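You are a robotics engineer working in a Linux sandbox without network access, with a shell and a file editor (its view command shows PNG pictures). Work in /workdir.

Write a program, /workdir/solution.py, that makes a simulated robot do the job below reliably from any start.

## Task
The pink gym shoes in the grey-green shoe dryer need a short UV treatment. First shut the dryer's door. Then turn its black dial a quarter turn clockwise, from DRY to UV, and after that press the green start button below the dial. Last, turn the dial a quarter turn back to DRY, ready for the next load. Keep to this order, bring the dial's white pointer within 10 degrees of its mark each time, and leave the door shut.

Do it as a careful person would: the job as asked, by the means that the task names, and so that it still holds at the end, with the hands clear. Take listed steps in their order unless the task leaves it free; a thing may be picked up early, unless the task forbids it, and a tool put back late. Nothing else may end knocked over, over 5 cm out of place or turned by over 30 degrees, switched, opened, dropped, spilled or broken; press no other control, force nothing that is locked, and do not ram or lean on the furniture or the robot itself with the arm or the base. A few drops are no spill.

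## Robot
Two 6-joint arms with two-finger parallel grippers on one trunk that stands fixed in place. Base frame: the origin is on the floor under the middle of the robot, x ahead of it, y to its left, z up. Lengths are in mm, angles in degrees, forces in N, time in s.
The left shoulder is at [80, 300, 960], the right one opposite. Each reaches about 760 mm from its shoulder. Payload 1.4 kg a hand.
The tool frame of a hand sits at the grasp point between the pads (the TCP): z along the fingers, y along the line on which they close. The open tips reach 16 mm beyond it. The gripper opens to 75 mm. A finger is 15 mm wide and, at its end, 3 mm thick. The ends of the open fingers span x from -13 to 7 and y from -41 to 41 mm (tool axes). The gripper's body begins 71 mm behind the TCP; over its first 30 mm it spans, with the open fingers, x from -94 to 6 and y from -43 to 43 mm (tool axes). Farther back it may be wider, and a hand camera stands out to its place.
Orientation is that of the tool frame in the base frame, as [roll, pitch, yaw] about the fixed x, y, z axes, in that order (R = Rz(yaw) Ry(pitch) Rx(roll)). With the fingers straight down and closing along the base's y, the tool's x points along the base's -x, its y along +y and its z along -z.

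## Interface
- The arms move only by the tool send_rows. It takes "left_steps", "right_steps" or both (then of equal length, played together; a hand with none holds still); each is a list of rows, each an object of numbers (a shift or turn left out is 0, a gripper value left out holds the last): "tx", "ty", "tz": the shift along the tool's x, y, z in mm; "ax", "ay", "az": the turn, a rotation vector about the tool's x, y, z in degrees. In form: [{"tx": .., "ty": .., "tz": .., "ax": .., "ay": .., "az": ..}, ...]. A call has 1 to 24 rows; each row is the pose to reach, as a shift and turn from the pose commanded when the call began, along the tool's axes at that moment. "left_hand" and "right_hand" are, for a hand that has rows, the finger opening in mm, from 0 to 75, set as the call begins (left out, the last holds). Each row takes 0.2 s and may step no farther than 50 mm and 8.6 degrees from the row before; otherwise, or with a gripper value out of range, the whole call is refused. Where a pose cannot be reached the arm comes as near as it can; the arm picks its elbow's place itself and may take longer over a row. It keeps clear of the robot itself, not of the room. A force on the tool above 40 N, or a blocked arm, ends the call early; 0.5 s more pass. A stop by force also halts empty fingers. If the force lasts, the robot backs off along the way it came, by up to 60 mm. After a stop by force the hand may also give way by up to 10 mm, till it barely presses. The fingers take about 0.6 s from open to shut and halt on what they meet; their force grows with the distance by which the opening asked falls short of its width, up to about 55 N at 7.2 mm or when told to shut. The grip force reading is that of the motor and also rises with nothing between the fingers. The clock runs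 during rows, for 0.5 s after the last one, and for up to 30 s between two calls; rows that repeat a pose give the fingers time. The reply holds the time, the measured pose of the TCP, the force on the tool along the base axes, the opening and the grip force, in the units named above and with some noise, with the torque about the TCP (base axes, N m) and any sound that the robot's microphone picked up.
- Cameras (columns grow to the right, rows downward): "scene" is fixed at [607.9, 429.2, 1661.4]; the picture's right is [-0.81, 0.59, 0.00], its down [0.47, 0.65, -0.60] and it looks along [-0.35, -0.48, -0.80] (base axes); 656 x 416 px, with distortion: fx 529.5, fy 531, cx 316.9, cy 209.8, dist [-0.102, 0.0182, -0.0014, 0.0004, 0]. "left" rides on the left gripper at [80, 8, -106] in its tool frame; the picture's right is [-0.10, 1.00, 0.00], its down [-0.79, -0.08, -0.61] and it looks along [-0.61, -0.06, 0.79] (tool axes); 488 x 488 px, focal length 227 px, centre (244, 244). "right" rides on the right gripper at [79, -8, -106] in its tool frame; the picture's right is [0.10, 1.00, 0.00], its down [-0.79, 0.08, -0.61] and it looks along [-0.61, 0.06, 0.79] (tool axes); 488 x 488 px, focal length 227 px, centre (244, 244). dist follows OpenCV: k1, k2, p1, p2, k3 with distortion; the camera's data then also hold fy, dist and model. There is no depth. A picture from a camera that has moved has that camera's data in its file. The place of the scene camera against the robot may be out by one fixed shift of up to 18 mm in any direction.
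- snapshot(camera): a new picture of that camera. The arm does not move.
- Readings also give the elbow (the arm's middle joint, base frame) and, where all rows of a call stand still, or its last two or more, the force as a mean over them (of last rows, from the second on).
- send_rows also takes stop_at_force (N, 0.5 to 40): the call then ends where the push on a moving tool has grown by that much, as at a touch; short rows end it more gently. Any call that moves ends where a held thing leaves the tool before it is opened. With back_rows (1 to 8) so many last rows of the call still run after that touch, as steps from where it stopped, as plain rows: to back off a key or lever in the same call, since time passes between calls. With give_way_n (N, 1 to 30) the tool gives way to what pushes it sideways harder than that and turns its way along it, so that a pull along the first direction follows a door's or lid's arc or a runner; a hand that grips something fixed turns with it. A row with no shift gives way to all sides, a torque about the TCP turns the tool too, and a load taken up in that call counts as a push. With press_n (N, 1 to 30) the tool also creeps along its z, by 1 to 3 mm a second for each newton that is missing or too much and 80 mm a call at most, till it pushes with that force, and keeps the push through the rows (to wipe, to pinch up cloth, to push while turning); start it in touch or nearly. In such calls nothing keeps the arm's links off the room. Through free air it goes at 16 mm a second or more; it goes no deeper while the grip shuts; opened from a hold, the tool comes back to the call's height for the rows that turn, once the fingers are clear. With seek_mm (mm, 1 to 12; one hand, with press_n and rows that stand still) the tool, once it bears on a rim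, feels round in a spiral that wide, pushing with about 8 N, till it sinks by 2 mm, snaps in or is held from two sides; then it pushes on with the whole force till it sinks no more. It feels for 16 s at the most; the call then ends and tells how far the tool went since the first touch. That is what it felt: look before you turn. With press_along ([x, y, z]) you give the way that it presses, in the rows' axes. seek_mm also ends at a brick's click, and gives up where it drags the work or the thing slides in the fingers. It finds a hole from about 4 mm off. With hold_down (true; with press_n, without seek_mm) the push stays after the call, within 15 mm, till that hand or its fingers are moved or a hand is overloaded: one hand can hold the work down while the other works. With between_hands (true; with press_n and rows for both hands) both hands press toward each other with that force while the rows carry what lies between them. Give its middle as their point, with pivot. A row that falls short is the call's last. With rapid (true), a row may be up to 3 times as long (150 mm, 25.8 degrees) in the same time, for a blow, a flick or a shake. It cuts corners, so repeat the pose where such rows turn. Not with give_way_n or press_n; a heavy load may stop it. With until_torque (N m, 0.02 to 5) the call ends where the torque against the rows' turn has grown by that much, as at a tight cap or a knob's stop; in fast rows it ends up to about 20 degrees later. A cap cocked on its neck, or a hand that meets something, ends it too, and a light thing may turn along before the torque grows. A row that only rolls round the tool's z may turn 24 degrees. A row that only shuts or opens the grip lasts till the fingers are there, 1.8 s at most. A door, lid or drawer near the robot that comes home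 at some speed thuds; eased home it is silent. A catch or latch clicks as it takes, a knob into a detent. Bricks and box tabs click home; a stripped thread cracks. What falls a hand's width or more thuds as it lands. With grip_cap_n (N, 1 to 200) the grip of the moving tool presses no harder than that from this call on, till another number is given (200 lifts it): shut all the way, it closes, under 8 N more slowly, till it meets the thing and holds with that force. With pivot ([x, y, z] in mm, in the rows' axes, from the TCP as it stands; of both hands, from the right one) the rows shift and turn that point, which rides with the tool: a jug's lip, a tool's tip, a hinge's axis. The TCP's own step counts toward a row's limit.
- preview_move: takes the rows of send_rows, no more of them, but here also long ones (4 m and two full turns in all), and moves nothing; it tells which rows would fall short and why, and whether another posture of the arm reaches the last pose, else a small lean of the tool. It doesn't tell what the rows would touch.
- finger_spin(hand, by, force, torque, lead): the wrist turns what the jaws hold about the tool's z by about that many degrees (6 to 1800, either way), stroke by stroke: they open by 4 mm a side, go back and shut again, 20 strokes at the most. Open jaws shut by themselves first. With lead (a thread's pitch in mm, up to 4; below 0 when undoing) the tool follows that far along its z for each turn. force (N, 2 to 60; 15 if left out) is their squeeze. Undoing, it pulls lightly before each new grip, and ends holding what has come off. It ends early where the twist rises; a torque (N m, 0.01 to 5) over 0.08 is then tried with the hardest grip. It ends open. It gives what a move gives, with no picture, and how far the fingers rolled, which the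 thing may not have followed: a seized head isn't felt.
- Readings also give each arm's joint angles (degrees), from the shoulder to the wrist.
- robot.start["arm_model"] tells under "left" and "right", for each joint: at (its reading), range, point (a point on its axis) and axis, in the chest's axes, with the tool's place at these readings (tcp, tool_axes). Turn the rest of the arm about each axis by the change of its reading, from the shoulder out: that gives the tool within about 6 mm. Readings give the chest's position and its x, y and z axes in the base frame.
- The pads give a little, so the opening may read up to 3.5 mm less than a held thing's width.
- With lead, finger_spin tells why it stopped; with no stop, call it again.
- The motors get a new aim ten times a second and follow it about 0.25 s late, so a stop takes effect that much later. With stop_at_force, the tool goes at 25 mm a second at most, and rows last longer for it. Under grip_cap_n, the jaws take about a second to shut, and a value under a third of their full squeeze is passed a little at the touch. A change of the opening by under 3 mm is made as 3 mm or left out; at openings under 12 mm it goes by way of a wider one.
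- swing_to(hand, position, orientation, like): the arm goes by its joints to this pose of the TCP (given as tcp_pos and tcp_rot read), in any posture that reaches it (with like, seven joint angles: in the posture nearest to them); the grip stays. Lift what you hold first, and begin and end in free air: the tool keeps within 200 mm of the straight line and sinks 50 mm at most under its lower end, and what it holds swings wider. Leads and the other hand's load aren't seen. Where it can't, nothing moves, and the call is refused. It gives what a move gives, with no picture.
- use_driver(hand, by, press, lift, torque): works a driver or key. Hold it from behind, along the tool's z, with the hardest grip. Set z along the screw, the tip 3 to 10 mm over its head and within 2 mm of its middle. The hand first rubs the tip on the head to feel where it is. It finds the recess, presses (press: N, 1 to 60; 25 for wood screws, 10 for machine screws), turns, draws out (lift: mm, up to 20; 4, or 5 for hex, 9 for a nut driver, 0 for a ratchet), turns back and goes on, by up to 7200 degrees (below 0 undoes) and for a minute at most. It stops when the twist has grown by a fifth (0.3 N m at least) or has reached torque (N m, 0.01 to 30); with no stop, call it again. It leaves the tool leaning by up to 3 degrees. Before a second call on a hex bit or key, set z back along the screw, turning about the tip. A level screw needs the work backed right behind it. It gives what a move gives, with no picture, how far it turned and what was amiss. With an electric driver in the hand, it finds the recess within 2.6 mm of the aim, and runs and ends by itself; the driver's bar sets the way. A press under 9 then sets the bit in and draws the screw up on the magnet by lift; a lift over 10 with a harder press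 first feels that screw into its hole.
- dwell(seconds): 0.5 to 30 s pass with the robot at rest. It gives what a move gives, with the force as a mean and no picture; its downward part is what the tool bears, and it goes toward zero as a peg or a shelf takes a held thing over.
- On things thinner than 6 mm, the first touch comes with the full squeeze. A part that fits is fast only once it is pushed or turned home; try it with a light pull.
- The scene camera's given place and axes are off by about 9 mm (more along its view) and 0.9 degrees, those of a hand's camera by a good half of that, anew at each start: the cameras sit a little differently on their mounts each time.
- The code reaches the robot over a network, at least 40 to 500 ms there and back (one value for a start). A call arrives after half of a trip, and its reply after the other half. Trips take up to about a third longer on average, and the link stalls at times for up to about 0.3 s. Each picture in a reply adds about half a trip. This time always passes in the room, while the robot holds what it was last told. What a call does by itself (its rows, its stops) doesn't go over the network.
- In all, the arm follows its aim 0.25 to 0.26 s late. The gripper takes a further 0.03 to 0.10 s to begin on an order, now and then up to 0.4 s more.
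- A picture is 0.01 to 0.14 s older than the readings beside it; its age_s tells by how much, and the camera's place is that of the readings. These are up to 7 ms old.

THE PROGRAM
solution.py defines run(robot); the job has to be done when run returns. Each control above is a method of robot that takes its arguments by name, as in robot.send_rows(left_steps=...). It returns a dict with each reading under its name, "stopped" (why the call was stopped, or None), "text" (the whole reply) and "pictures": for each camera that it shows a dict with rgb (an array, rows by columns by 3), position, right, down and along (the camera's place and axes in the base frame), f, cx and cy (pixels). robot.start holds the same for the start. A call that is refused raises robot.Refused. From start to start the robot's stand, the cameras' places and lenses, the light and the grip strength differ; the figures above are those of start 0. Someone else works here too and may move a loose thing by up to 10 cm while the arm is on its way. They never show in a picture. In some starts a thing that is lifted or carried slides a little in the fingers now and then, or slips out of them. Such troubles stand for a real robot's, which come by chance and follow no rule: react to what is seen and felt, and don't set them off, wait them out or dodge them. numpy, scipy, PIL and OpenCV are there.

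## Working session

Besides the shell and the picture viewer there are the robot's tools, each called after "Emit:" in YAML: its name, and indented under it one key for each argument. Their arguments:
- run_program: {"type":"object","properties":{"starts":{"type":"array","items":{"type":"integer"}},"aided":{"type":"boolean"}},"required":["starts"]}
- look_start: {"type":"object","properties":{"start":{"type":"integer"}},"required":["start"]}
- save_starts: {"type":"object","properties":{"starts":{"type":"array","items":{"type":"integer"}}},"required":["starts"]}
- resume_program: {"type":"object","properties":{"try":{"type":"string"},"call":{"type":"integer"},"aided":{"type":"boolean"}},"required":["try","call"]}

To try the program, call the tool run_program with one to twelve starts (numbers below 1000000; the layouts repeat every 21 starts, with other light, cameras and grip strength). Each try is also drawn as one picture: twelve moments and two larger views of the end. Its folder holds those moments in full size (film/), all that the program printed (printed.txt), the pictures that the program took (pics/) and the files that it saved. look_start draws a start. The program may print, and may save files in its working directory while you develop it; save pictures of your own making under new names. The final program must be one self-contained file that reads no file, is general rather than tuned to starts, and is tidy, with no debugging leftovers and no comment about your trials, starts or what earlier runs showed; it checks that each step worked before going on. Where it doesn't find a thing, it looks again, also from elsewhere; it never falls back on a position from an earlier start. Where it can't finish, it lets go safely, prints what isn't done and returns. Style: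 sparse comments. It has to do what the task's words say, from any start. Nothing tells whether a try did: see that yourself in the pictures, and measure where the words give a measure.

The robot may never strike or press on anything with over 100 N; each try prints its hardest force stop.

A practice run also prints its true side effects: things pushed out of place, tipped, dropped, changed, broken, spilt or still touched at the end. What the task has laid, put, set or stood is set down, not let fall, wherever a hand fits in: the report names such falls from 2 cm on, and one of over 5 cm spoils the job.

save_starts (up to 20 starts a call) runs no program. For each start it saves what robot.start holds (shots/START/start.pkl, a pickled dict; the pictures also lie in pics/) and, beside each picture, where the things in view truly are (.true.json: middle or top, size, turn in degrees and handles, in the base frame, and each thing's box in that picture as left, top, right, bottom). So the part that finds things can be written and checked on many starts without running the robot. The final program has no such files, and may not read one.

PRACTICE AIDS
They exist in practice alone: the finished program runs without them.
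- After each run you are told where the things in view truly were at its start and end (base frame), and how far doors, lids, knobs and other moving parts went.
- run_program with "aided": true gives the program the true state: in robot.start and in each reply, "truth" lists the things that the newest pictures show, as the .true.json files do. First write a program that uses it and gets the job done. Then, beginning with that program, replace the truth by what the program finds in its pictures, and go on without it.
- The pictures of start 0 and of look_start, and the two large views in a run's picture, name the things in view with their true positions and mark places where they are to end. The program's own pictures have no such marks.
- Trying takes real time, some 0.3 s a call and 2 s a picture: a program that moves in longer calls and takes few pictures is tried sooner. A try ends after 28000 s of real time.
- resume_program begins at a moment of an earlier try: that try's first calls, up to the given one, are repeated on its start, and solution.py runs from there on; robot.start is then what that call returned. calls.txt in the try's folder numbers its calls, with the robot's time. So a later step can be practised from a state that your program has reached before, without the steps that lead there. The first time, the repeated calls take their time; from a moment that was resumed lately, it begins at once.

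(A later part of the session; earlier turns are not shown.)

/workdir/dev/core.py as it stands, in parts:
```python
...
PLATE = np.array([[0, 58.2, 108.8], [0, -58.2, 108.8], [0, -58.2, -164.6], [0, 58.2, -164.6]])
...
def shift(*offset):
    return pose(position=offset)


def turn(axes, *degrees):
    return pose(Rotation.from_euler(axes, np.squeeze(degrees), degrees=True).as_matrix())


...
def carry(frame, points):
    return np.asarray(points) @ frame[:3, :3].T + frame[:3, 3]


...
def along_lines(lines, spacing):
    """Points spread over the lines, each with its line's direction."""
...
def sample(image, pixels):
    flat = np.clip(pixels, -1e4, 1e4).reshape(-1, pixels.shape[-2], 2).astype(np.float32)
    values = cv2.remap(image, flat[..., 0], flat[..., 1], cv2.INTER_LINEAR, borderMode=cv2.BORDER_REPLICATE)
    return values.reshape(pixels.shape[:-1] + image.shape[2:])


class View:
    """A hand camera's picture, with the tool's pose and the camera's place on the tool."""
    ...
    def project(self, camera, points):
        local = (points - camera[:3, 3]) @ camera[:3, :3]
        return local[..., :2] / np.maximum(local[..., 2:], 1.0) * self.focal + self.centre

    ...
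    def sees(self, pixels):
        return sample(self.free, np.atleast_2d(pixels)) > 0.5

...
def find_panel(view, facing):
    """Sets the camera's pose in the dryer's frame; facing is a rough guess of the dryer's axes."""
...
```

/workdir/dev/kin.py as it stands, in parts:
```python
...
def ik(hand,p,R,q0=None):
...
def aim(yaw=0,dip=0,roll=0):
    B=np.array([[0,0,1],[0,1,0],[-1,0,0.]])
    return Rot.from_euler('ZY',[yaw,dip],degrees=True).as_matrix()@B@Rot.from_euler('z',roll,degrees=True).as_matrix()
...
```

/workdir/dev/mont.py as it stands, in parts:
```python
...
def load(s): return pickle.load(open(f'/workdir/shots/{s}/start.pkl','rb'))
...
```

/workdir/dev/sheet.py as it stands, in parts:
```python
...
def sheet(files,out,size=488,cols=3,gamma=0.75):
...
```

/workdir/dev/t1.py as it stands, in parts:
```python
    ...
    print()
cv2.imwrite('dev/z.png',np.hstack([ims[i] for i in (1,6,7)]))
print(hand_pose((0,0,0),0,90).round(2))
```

View /workdir/runs/004_start0/film.png

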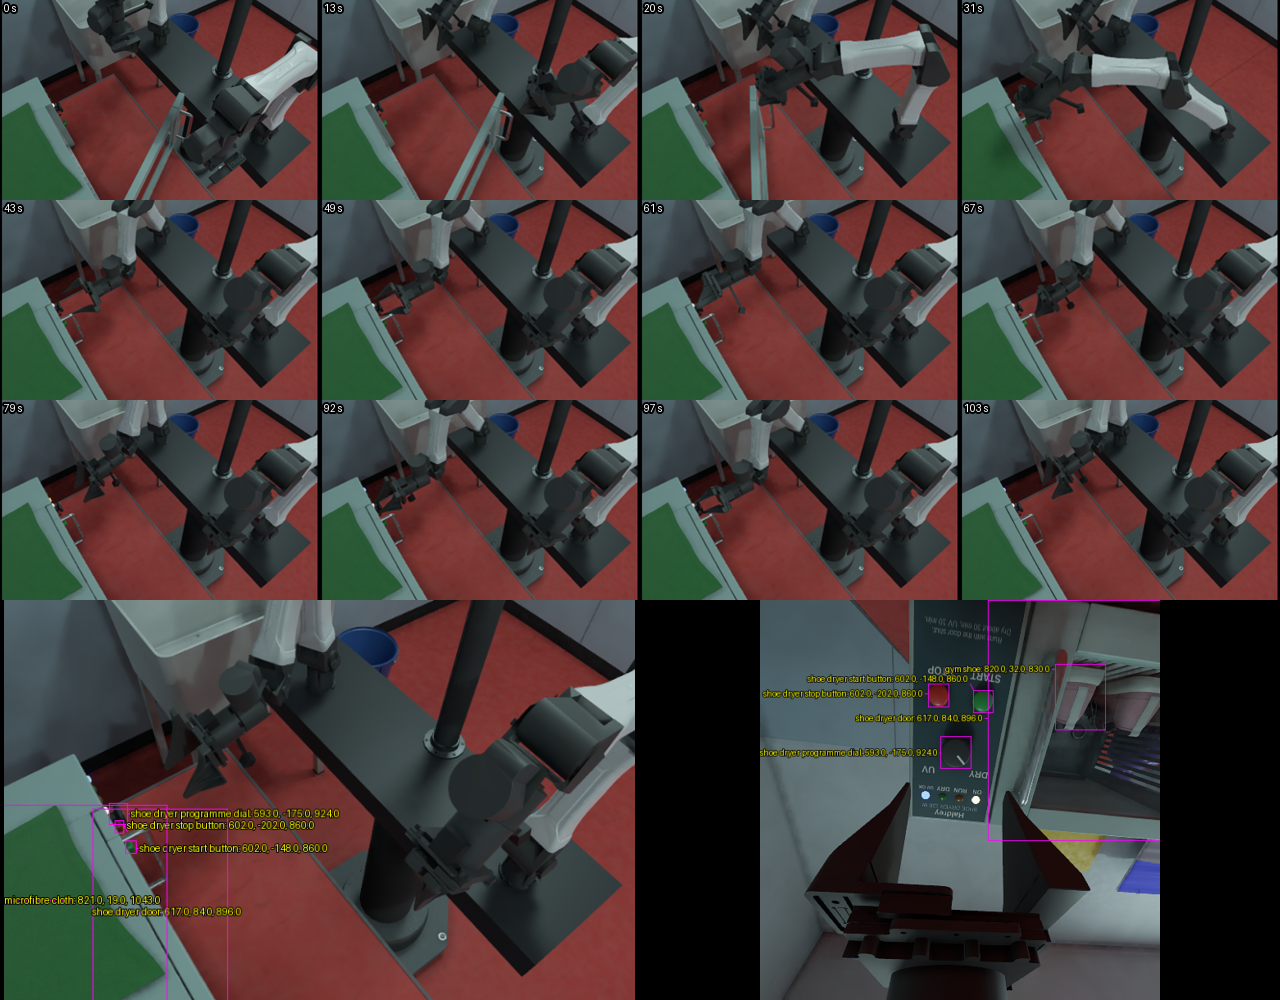

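```bash
cd /workdir; grep -E "stopped in row|out of reach" runs/004_start0/printed.txt | cut -c130-700 | head -4; cat > dev/logs.py <<'E'
import pickle,sys,cv2,numpy as np
def show(log,idx,out='/workdir/dev/sheet.png',size=380,cols=4):
    ims=[]
    for i in idx:
        e=log[i]; im=e['picture']['rgb'][::-1,::-1,::-1]
        im=cv2.resize((255*(im/255.)**.75).astype(np.uint8),(size,size),interpolation=cv2.INTER_AREA)
        cv2.putText(im,f"{i} {e['side']} {e['tag']}",(5,18),0,0.55,(0,255,255),1); ims.append(im)
    while len(ims)%cols: ims.append(np.zeros_like(ims[0]))
    cv2.imwrite(out,np.vstack([np.hstack(ims[i:i+cols]) for i in range(0,len(ims),cols)]))
if __name__=='__main__':
    log=pickle.load(open(sys.argv[1]+'/log.pkl','rb'))
    print([(i,e['tag']) for i,e in enumerate(log)])
    if len(sys.argv)>2: show(log,[int(a) for a in sys.argv[2:]])
E
python3 dev/logs.py runs/004_start0 2 8 12 19 6 15 25 27 35 39 40 41
```

```text
p 75.0 0.0 None ['left hand out of reach, approached as far as the arm can: row 1 (row 1: joint 4 at its end (1 is at the shoulder); short by 20.0 mm and 0.0 degrees)'] [('door', 60.0), ('prog', 0.0), ('star', -0.0), ('stop', -0.0)]
 42.4 stopped in row 4 (left hand): the force on the tool changed by as much as was asked; the commanded pose now lies on the row's line, as far along as the tool got ["stopped in row 4 (left hand): the force on the tool changed by as much as was asked; the commanded pose now lies on the row's line, as far along as the tool got"] [('door', -0.0), ('prog', 0.0), ('star', -0.0), ('stop', -0.0)]
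2.2 None ['left hand out of reach, approached as far as the arm can: row 3 (row 3: the arm is stretched; short by 4.0 mm and 0.0 degrees)'] [('door', -0.0), ('prog', 0.0), ('star', -0.0), ('stop', -0.0)]
p 0.0 42.2 None ['left hand out of reach, approached as far as the arm can: row 2 (row 2: the arm is stretched; short by 4.0 mm and 0.0 degrees)'] [('door', -0.0), ('prog', 0.0), ('star', -0.0), ('stop', -0.0)]
[(0, 'mount'), (1, 'survey'), (2, 'door'), (3, 'start'), (4, 'survey2'), (5, 'above'), (6, 'before'), (7, 'push'), (8, 'door50'), (9, 'push'), (10, 'door30'), (11, 'push'), (12, 'door10'), (13, 'push'), (14, 'push'), (15, 'push'), (16, 'push'), (17, 'push'), (18, 'push'), (19, 'shut'), (20, 'near'), (21, 'predial'), (22, 'predial'), (23, 'predial'), (24, 'around'), (25, 'gripped'), (26, 'turned'), (27, 'turned'), (28, 'turned'), (29, 'turned'), (30, 'turned'), (31, 'released'), (32, 'prepress'), (33, 'prepress'), (34, 'press'), (35, 'press'), (36, 'press'), (37, 'press'), (38, 'press'), (39, 'pressed'), (40, 'predial'), (41, 'predial'), (42, 'around'), (43, 'gripped'), (44, 'turned'), (45, 'turned'), (46, 'turned'), (47, 'turned'), (48, 'turned'), (49, 'released'), (50, 'end')]
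```

View /workdir/dev/sheet.png

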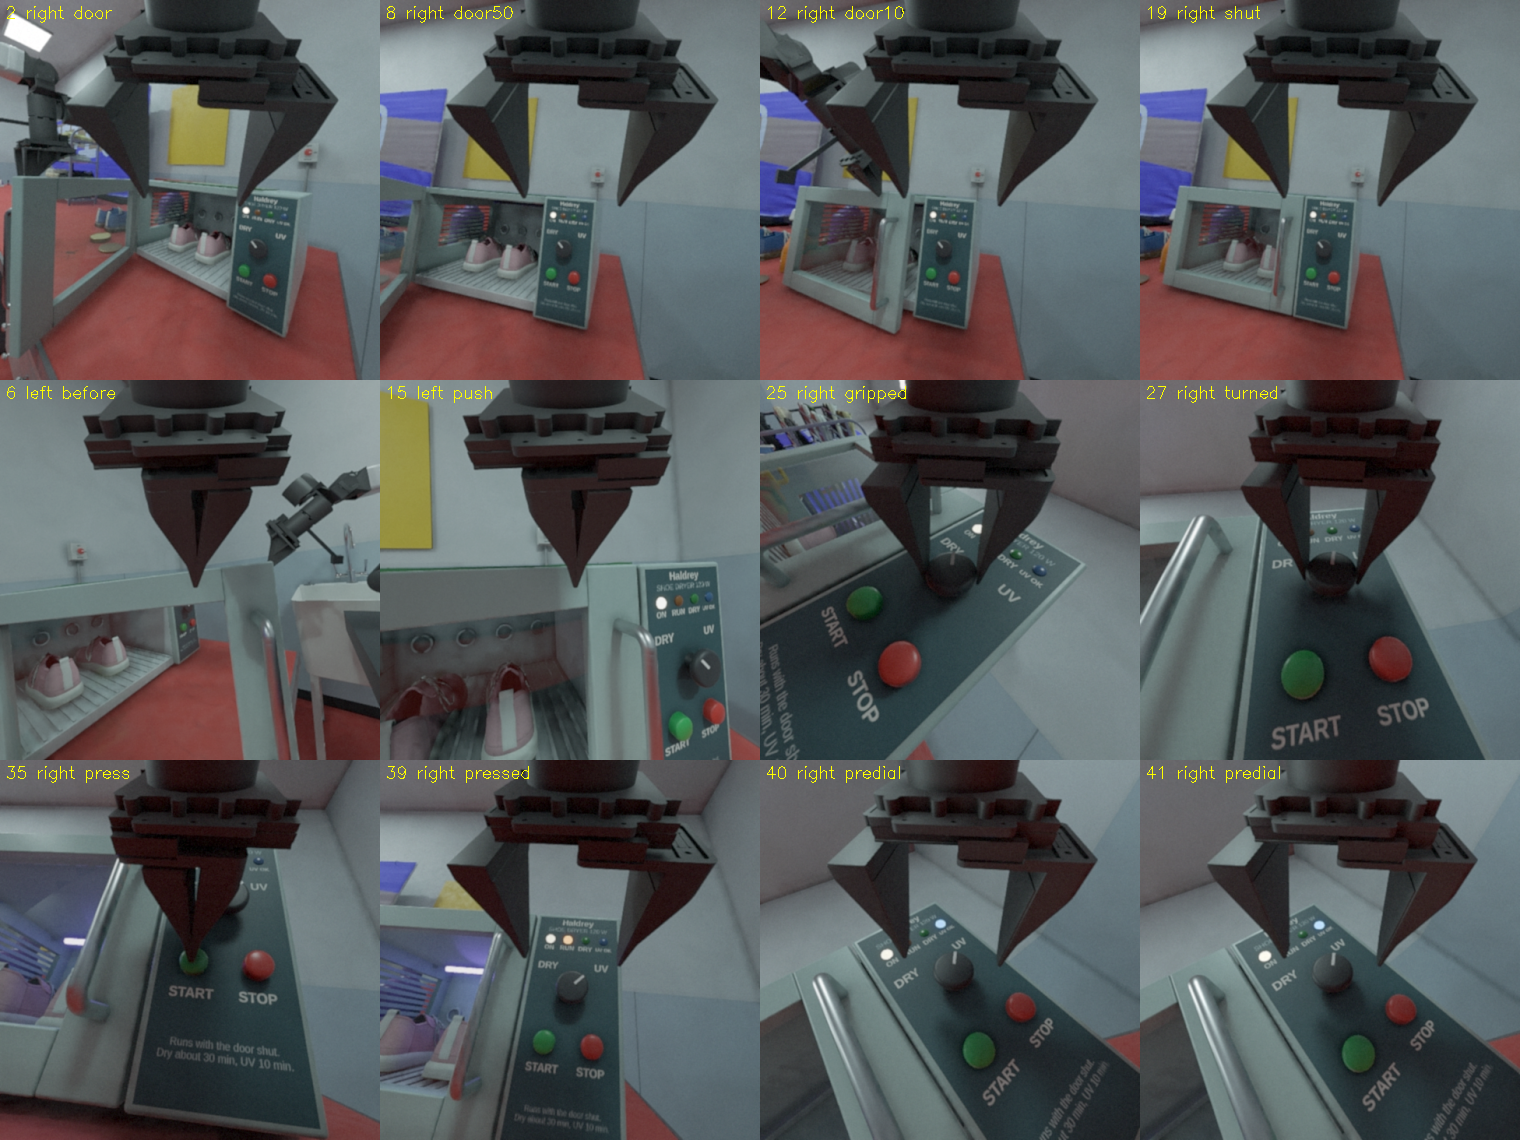

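```bash
cd /workdir; cat > dev/t2.py <<'E'
from core import *
import core,pickle
np.set_printoptions(precision=2,suppress=True,linewidth=170)
log=pickle.load(open('runs/004_start0/log.pkl','rb'))
def V(e): return View(e['picture'],e['tool'],e['gap'],e['err'])
ims=[]
for i,ang,X in ((19,0,0),(15,0,0),(2,60,21)):
    v=V(log[i]); print(find_panel(v,np.eye(4)),v.share)
    H=shift(1,473,0)@turn('z',-ang)
    r,Z=np.meshgrid(np.arange(-30,450,.6),np.arange(135,-190,-.6))
    P=carry(H,np.stack([0*r+X,-r,Z],-1))
    im=sample(v.rgb[:,:,::-1].copy(),v.project(v.in_dryer,P)); im=(255*(im/255)**.6).astype(np.uint8)
    for y in range(0,441,20): cv2.line(im,(int((y+30)/.6),0),(int((y+30)/.6),8),(0,255,255)); cv2.putText(im,str(y),(int((y+30)/.6)-10,20),0,.35,(0,255,255))
    for z in range(-180,121,20): cv2.line(im,(0,int((135-z)/.6)),(8,int((135-z)/.6)),(0,255,255)); cv2.putText(im,str(z),(8,int((135-z)/.6)+4),0,.35,(0,255,255))
    ims.append(im)
ims.append(np.zeros_like(im))
cv2.imwrite('dev/z.png',np.vstack([np.hstack(ims[:2]),np.hstack(ims[2:])]))
old=core.fit_panel
def fp(view,guess,green,red,lamps):
    out=old(view,guess,green,red,lamps); print('  try',green,red,lamps,out[1]); return out
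core.fit_panel=fp
for i in (27,44): 
    v=V(log[i]); print(i,find_panel(v,np.eye(4)))
E
python3 dev/t2.py; cat > dev/reach.py <<'E'
from kin import *
np.set_printoptions(precision=0,suppress=True,linewidth=150)
for hx,hy in ((608,298),(758,298),(758,348),(790,250),(560,350)):
  print(hx,hy); q=None
  for th in (95,72,60,40,20,0,-6):
    r=210; tip=np.array([hx-r*np.sin(np.radians(th)),hy-r*np.cos(np.radians(th)),1016])
    b=np.degrees(np.arctan2(tip[1]-300,tip[0]-60)); dist=np.hypot(tip[1]-300,tip[0]-60)
    R=aim((b-th)/2,np.interp(dist,[350,700],[25,3]))
    q,e=ik('left',tip-16*R[:,2],R,q); print('  ',th,tip,q,round(e,1))
E
python3 dev/reach.py
```

```text
True 1.0
True 0.7971014492753623
True 1.0
  try [278.89 110.68] [166.31 128.34] [] 1.0
27 True
  try [275.96 110.28] [161.27 131.46] [array([213.23, 299.03])] 1.0
44 True
608 298
   95 [ 399.  316. 1016.] [-27.  -9.   0. 119.  39.  30. -55.] 0.0
   72 [ 408.  233. 1016.] [ -7. -20.   0. 131.  14.  47. -25.] 0.0
   60 [ 426.  193. 1016.] [  3. -19.   0. 134.   3.  58. -15.] 0.0
   40 [ 473.  137. 1016.] [ 16.  -9.   0. 131. -12.  77.  -5.] 0.0
   20 [ 536.  101. 1016.] [ 23.   6.   0. 121. -22.  92.   0.] 0.0
   0 [ 608.   88. 1016.] [ 25.  21.   0. 106. -27. 105.   3.] 0.0
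   -6 [ 630.   89. 1016.] [ 25.  26.   0. 101. -27. 108.   3.] 0.0
758 298
   95 [ 549.  316. 1016.] [-20.  17.   0. 101.   8.  29. -32.] 0.0
   72 [ 558.  233. 1016.] [ -6.  10.   0. 113. -12.  46. -15.] 0.0
   60 [ 576.  193. 1016.] [  1.  12.   0. 113. -19.  57.  -9.] 0.0
   40 [ 623.  137. 1016.] [ 11.  21.   0. 106. -27.  73.  -3.] 0.0
   20 [ 686.  101. 1016.] [ 17.  35.   0.  90. -29.  88.  -0.] 0.0
   0 [ 758.   88. 1016.] [ 20.  53.   0.  61. -21. 101.   1.] 0.0
   -6 [ 780.   89. 1016.] [ 20.  60.   0.  47. -15. 105.   1.] 0.0
758 348
   95 [ 549.  366. 1016.] [-26.  19.   0.  97.  13.  26. -36.] 0.0
   72 [ 558.  283. 1016.] [-13.  11.   0. 112.  -9.  43. -18.] 0.0
   60 [ 576.  243. 1016.] [ -5.  12.   0. 113. -17.  53. -11.] 0.0
   40 [ 623.  187. 1016.] [  5.  19.   0. 108. -26.  70.  -4.] 0.0
   20 [ 686.  151. 1016.] [ 12.  32.   0.  94. -29.  85.  -1.] 0.0
   0 [ 758.  138. 1016.] [ 15.  49.   0.  68. -24.  99.   0.] 0.0
   -6 [ 780.  139. 1016.] [ 16.  55.   0.  57. -19. 102.   1.] 0.0
790 250
   95 [ 581.  268. 1016.] [-13.  21.   0.  98.  -1.  31. -25.] 0.0
   72 [ 590.  185. 1016.] [  0.  18.   0. 107. -18.  49. -11.] 0.0
   60 [ 608.  145. 1016.] [  7.  20.   0. 106. -23.  60.  -7.] 0.0
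   40 [ 655.   89. 1016.] [ 16.  30.   0.  96. -28.  76.  -2.] 0.0
   20 [ 718.   53. 1016.] [ 21.  45.   0.  75. -27.  90.   0.] 0.0
   0 [ 790.   40. 1016.] [ 23.  77.   0.  14.   2. 103.   1.] 0.9
   -6 [ 812.   41. 1016.] [ 22.  79.   0.  14.  -2. 105.   0.] 20.2
560 350
   95 [ 351.  368. 1016.] [-42. -10.   0. 117.  59.  26. -74.] 0.0
   72 [ 360.  285. 1016.] [-22. -29.   0. 135.  27.  39. -36.] 0.0
   60 [ 378.  245. 1016.] [ -8. -31.   0. 138.  16.  52. -22.] 0.0
   40 [ 425.  189. 1016.] [ 10. -22.   0. 137.  -0.  73.  -8.] 0.0
   20 [ 488.  153. 1016.] [ 19.  -8.   0. 130. -14.  89.  -0.] 0.0
   0 [ 560.  140. 1016.] [ 22.   8.   0. 119. -23. 103.   3.] 0.0
   -6 [ 582.  141. 1016.] [ 22.  13.   0. 114. -24. 106.   4.] 0.0
```

View /workdir/dev/z.png

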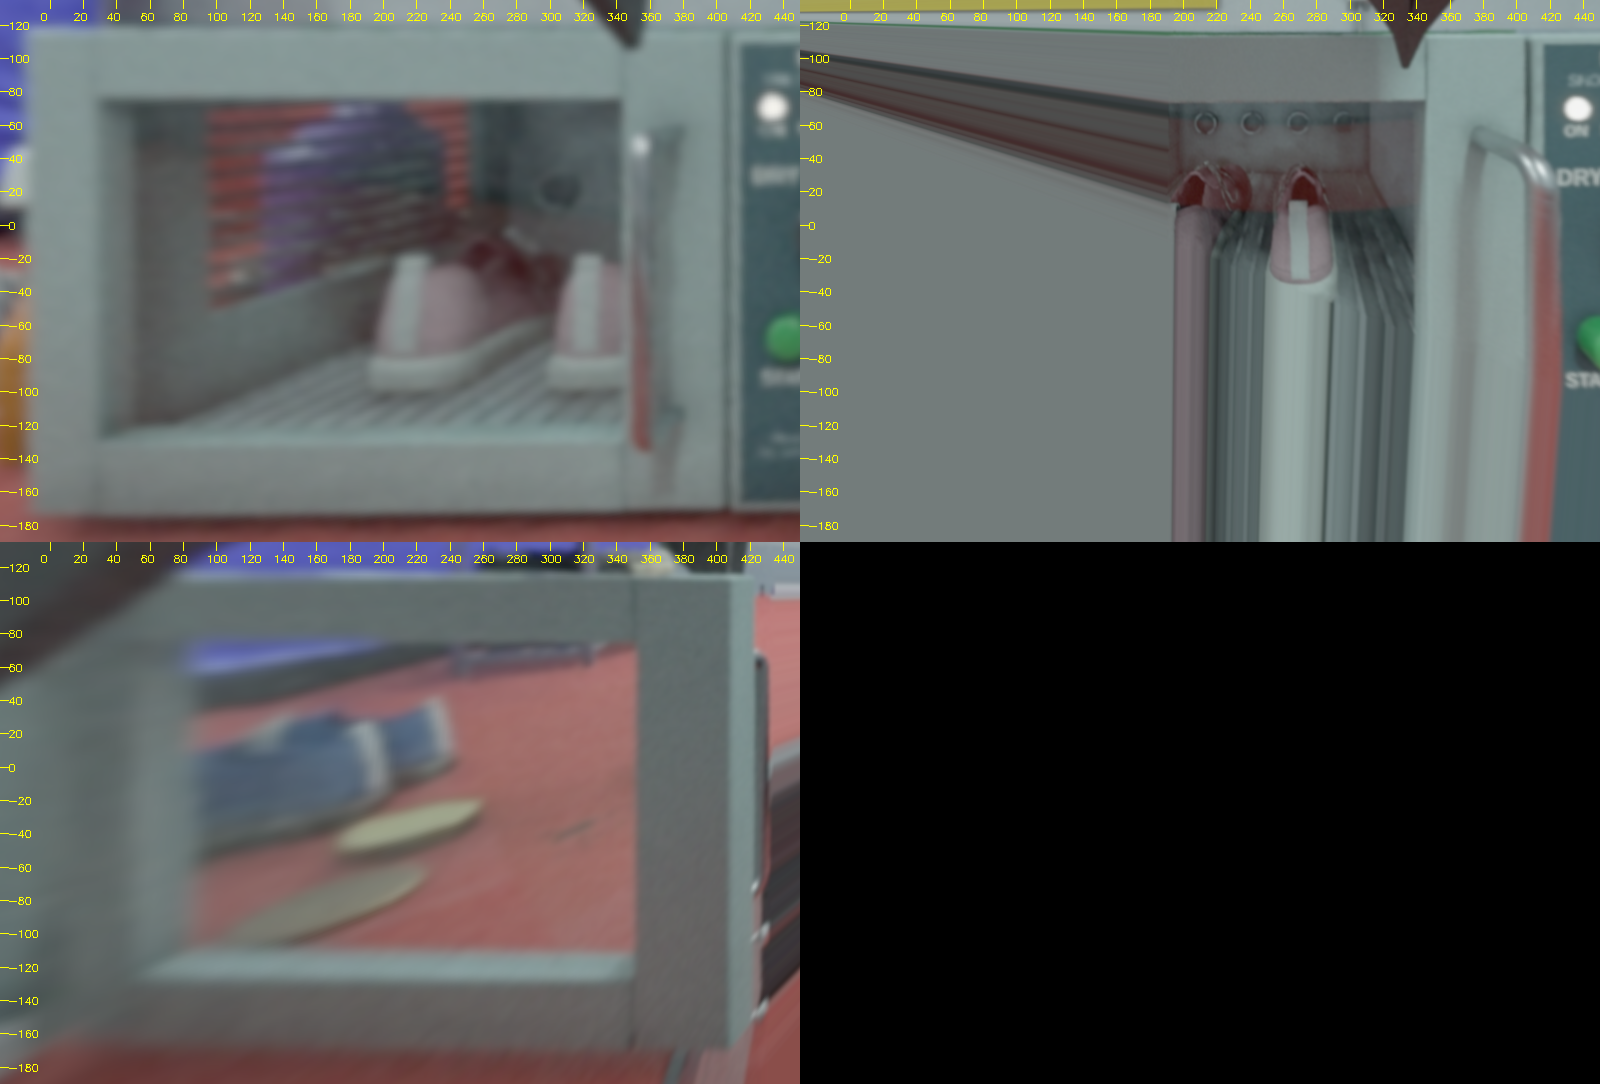

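```bash
cd /workdir; cat > dev/t3.py <<'E'
from core import *
import core,pickle
np.set_printoptions(precision=2,suppress=True,linewidth=170)
log=pickle.load(open('runs/004_start0/log.pkl','rb'))
def V(e): return View(e['picture'],e['tool'],e['gap'],e['err'])
v=V(log[26]); find_panel(v,np.eye(4)); d=v.camera@np.linalg.inv(v.in_dryer)
v=V(log[27])
ols=core.least_squares
def ls(f,x,**k):
    r=ols(f,x,**k); print(r.x,len(r.fun),r.status,r.nfev,(abs(r.fun)<.8).sum(),r.fun[:4]); return r
core.least_squares=ls
print(find_panel(v,d)); print(find_panel(v,np.eye(4)))
rim, directions = along_lines(zip(PLATE, np.roll(PLATE, -1, 0)), 8.0)
im=(255*(v.rgb[:,:,::-1]/255)**.6).astype(np.uint8).copy(); im=cv2.resize(im,None,fx=2,fy=2)
for p in v.project(v.in_dryer,rim): cv2.circle(im,(int(p[0]*2+.5),int(p[1]*2+.5)),1,(0,255,255) if v.sees(p)[0] else (0,0,255),-1)
cv2.imwrite('dev/z.png',im[::-1,::-1])
E
python3 dev/t3.py
```

```text
[ 0.04  0.1   0.19 -0.03  0.42 -0.74] 7 1 4 7 [-0. -0.  0.  0.]
[ 3.78  1.5   3.81  0.22 -2.82  1.71] 45 2 12 8 [ -0.2  -18.33  -1.83   0.41]
[ 3.34  2.43  3.19  0.29 -2.84  2.14] 51 2 8 13 [ -0.64 -20.5   -0.53  -0.25]
[ 3.23  1.56  2.85 -0.19 -2.93  2.33] 30 2 14 17 [ -0.11 -21.16  -0.1    0.02]
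[ 4.1   1.41  2.85 -0.25 -3.27  2.12] 23 2 7 18 [ -0.23 -21.09   0.06   0.01]
False
[ 0.06  0.14  0.27 -0.02  0.53 -0.94] 7 1 5 7 [-0. -0.  0.  0.]
[ 1.81  1.75  2.17  1.04 -0.53 -0.63] 43 2 6 40 [ 0.08 -1.74 -0.32  2.13]
[ 2.28  1.89  2.23  1.16 -0.77 -0.58] 50 2 6 48 [-0.35 -1.47 -0.28  3.09]
[ 2.23  1.64  2.05  1.14 -0.79 -0.52] 50 2 8 49 [-0.37 -0.25  0.06  4.45]
[ 2.16  1.5   2.02  1.08 -0.78 -0.48] 50 2 4 49 [-0.32 -0.2   0.05  4.62]
True
```

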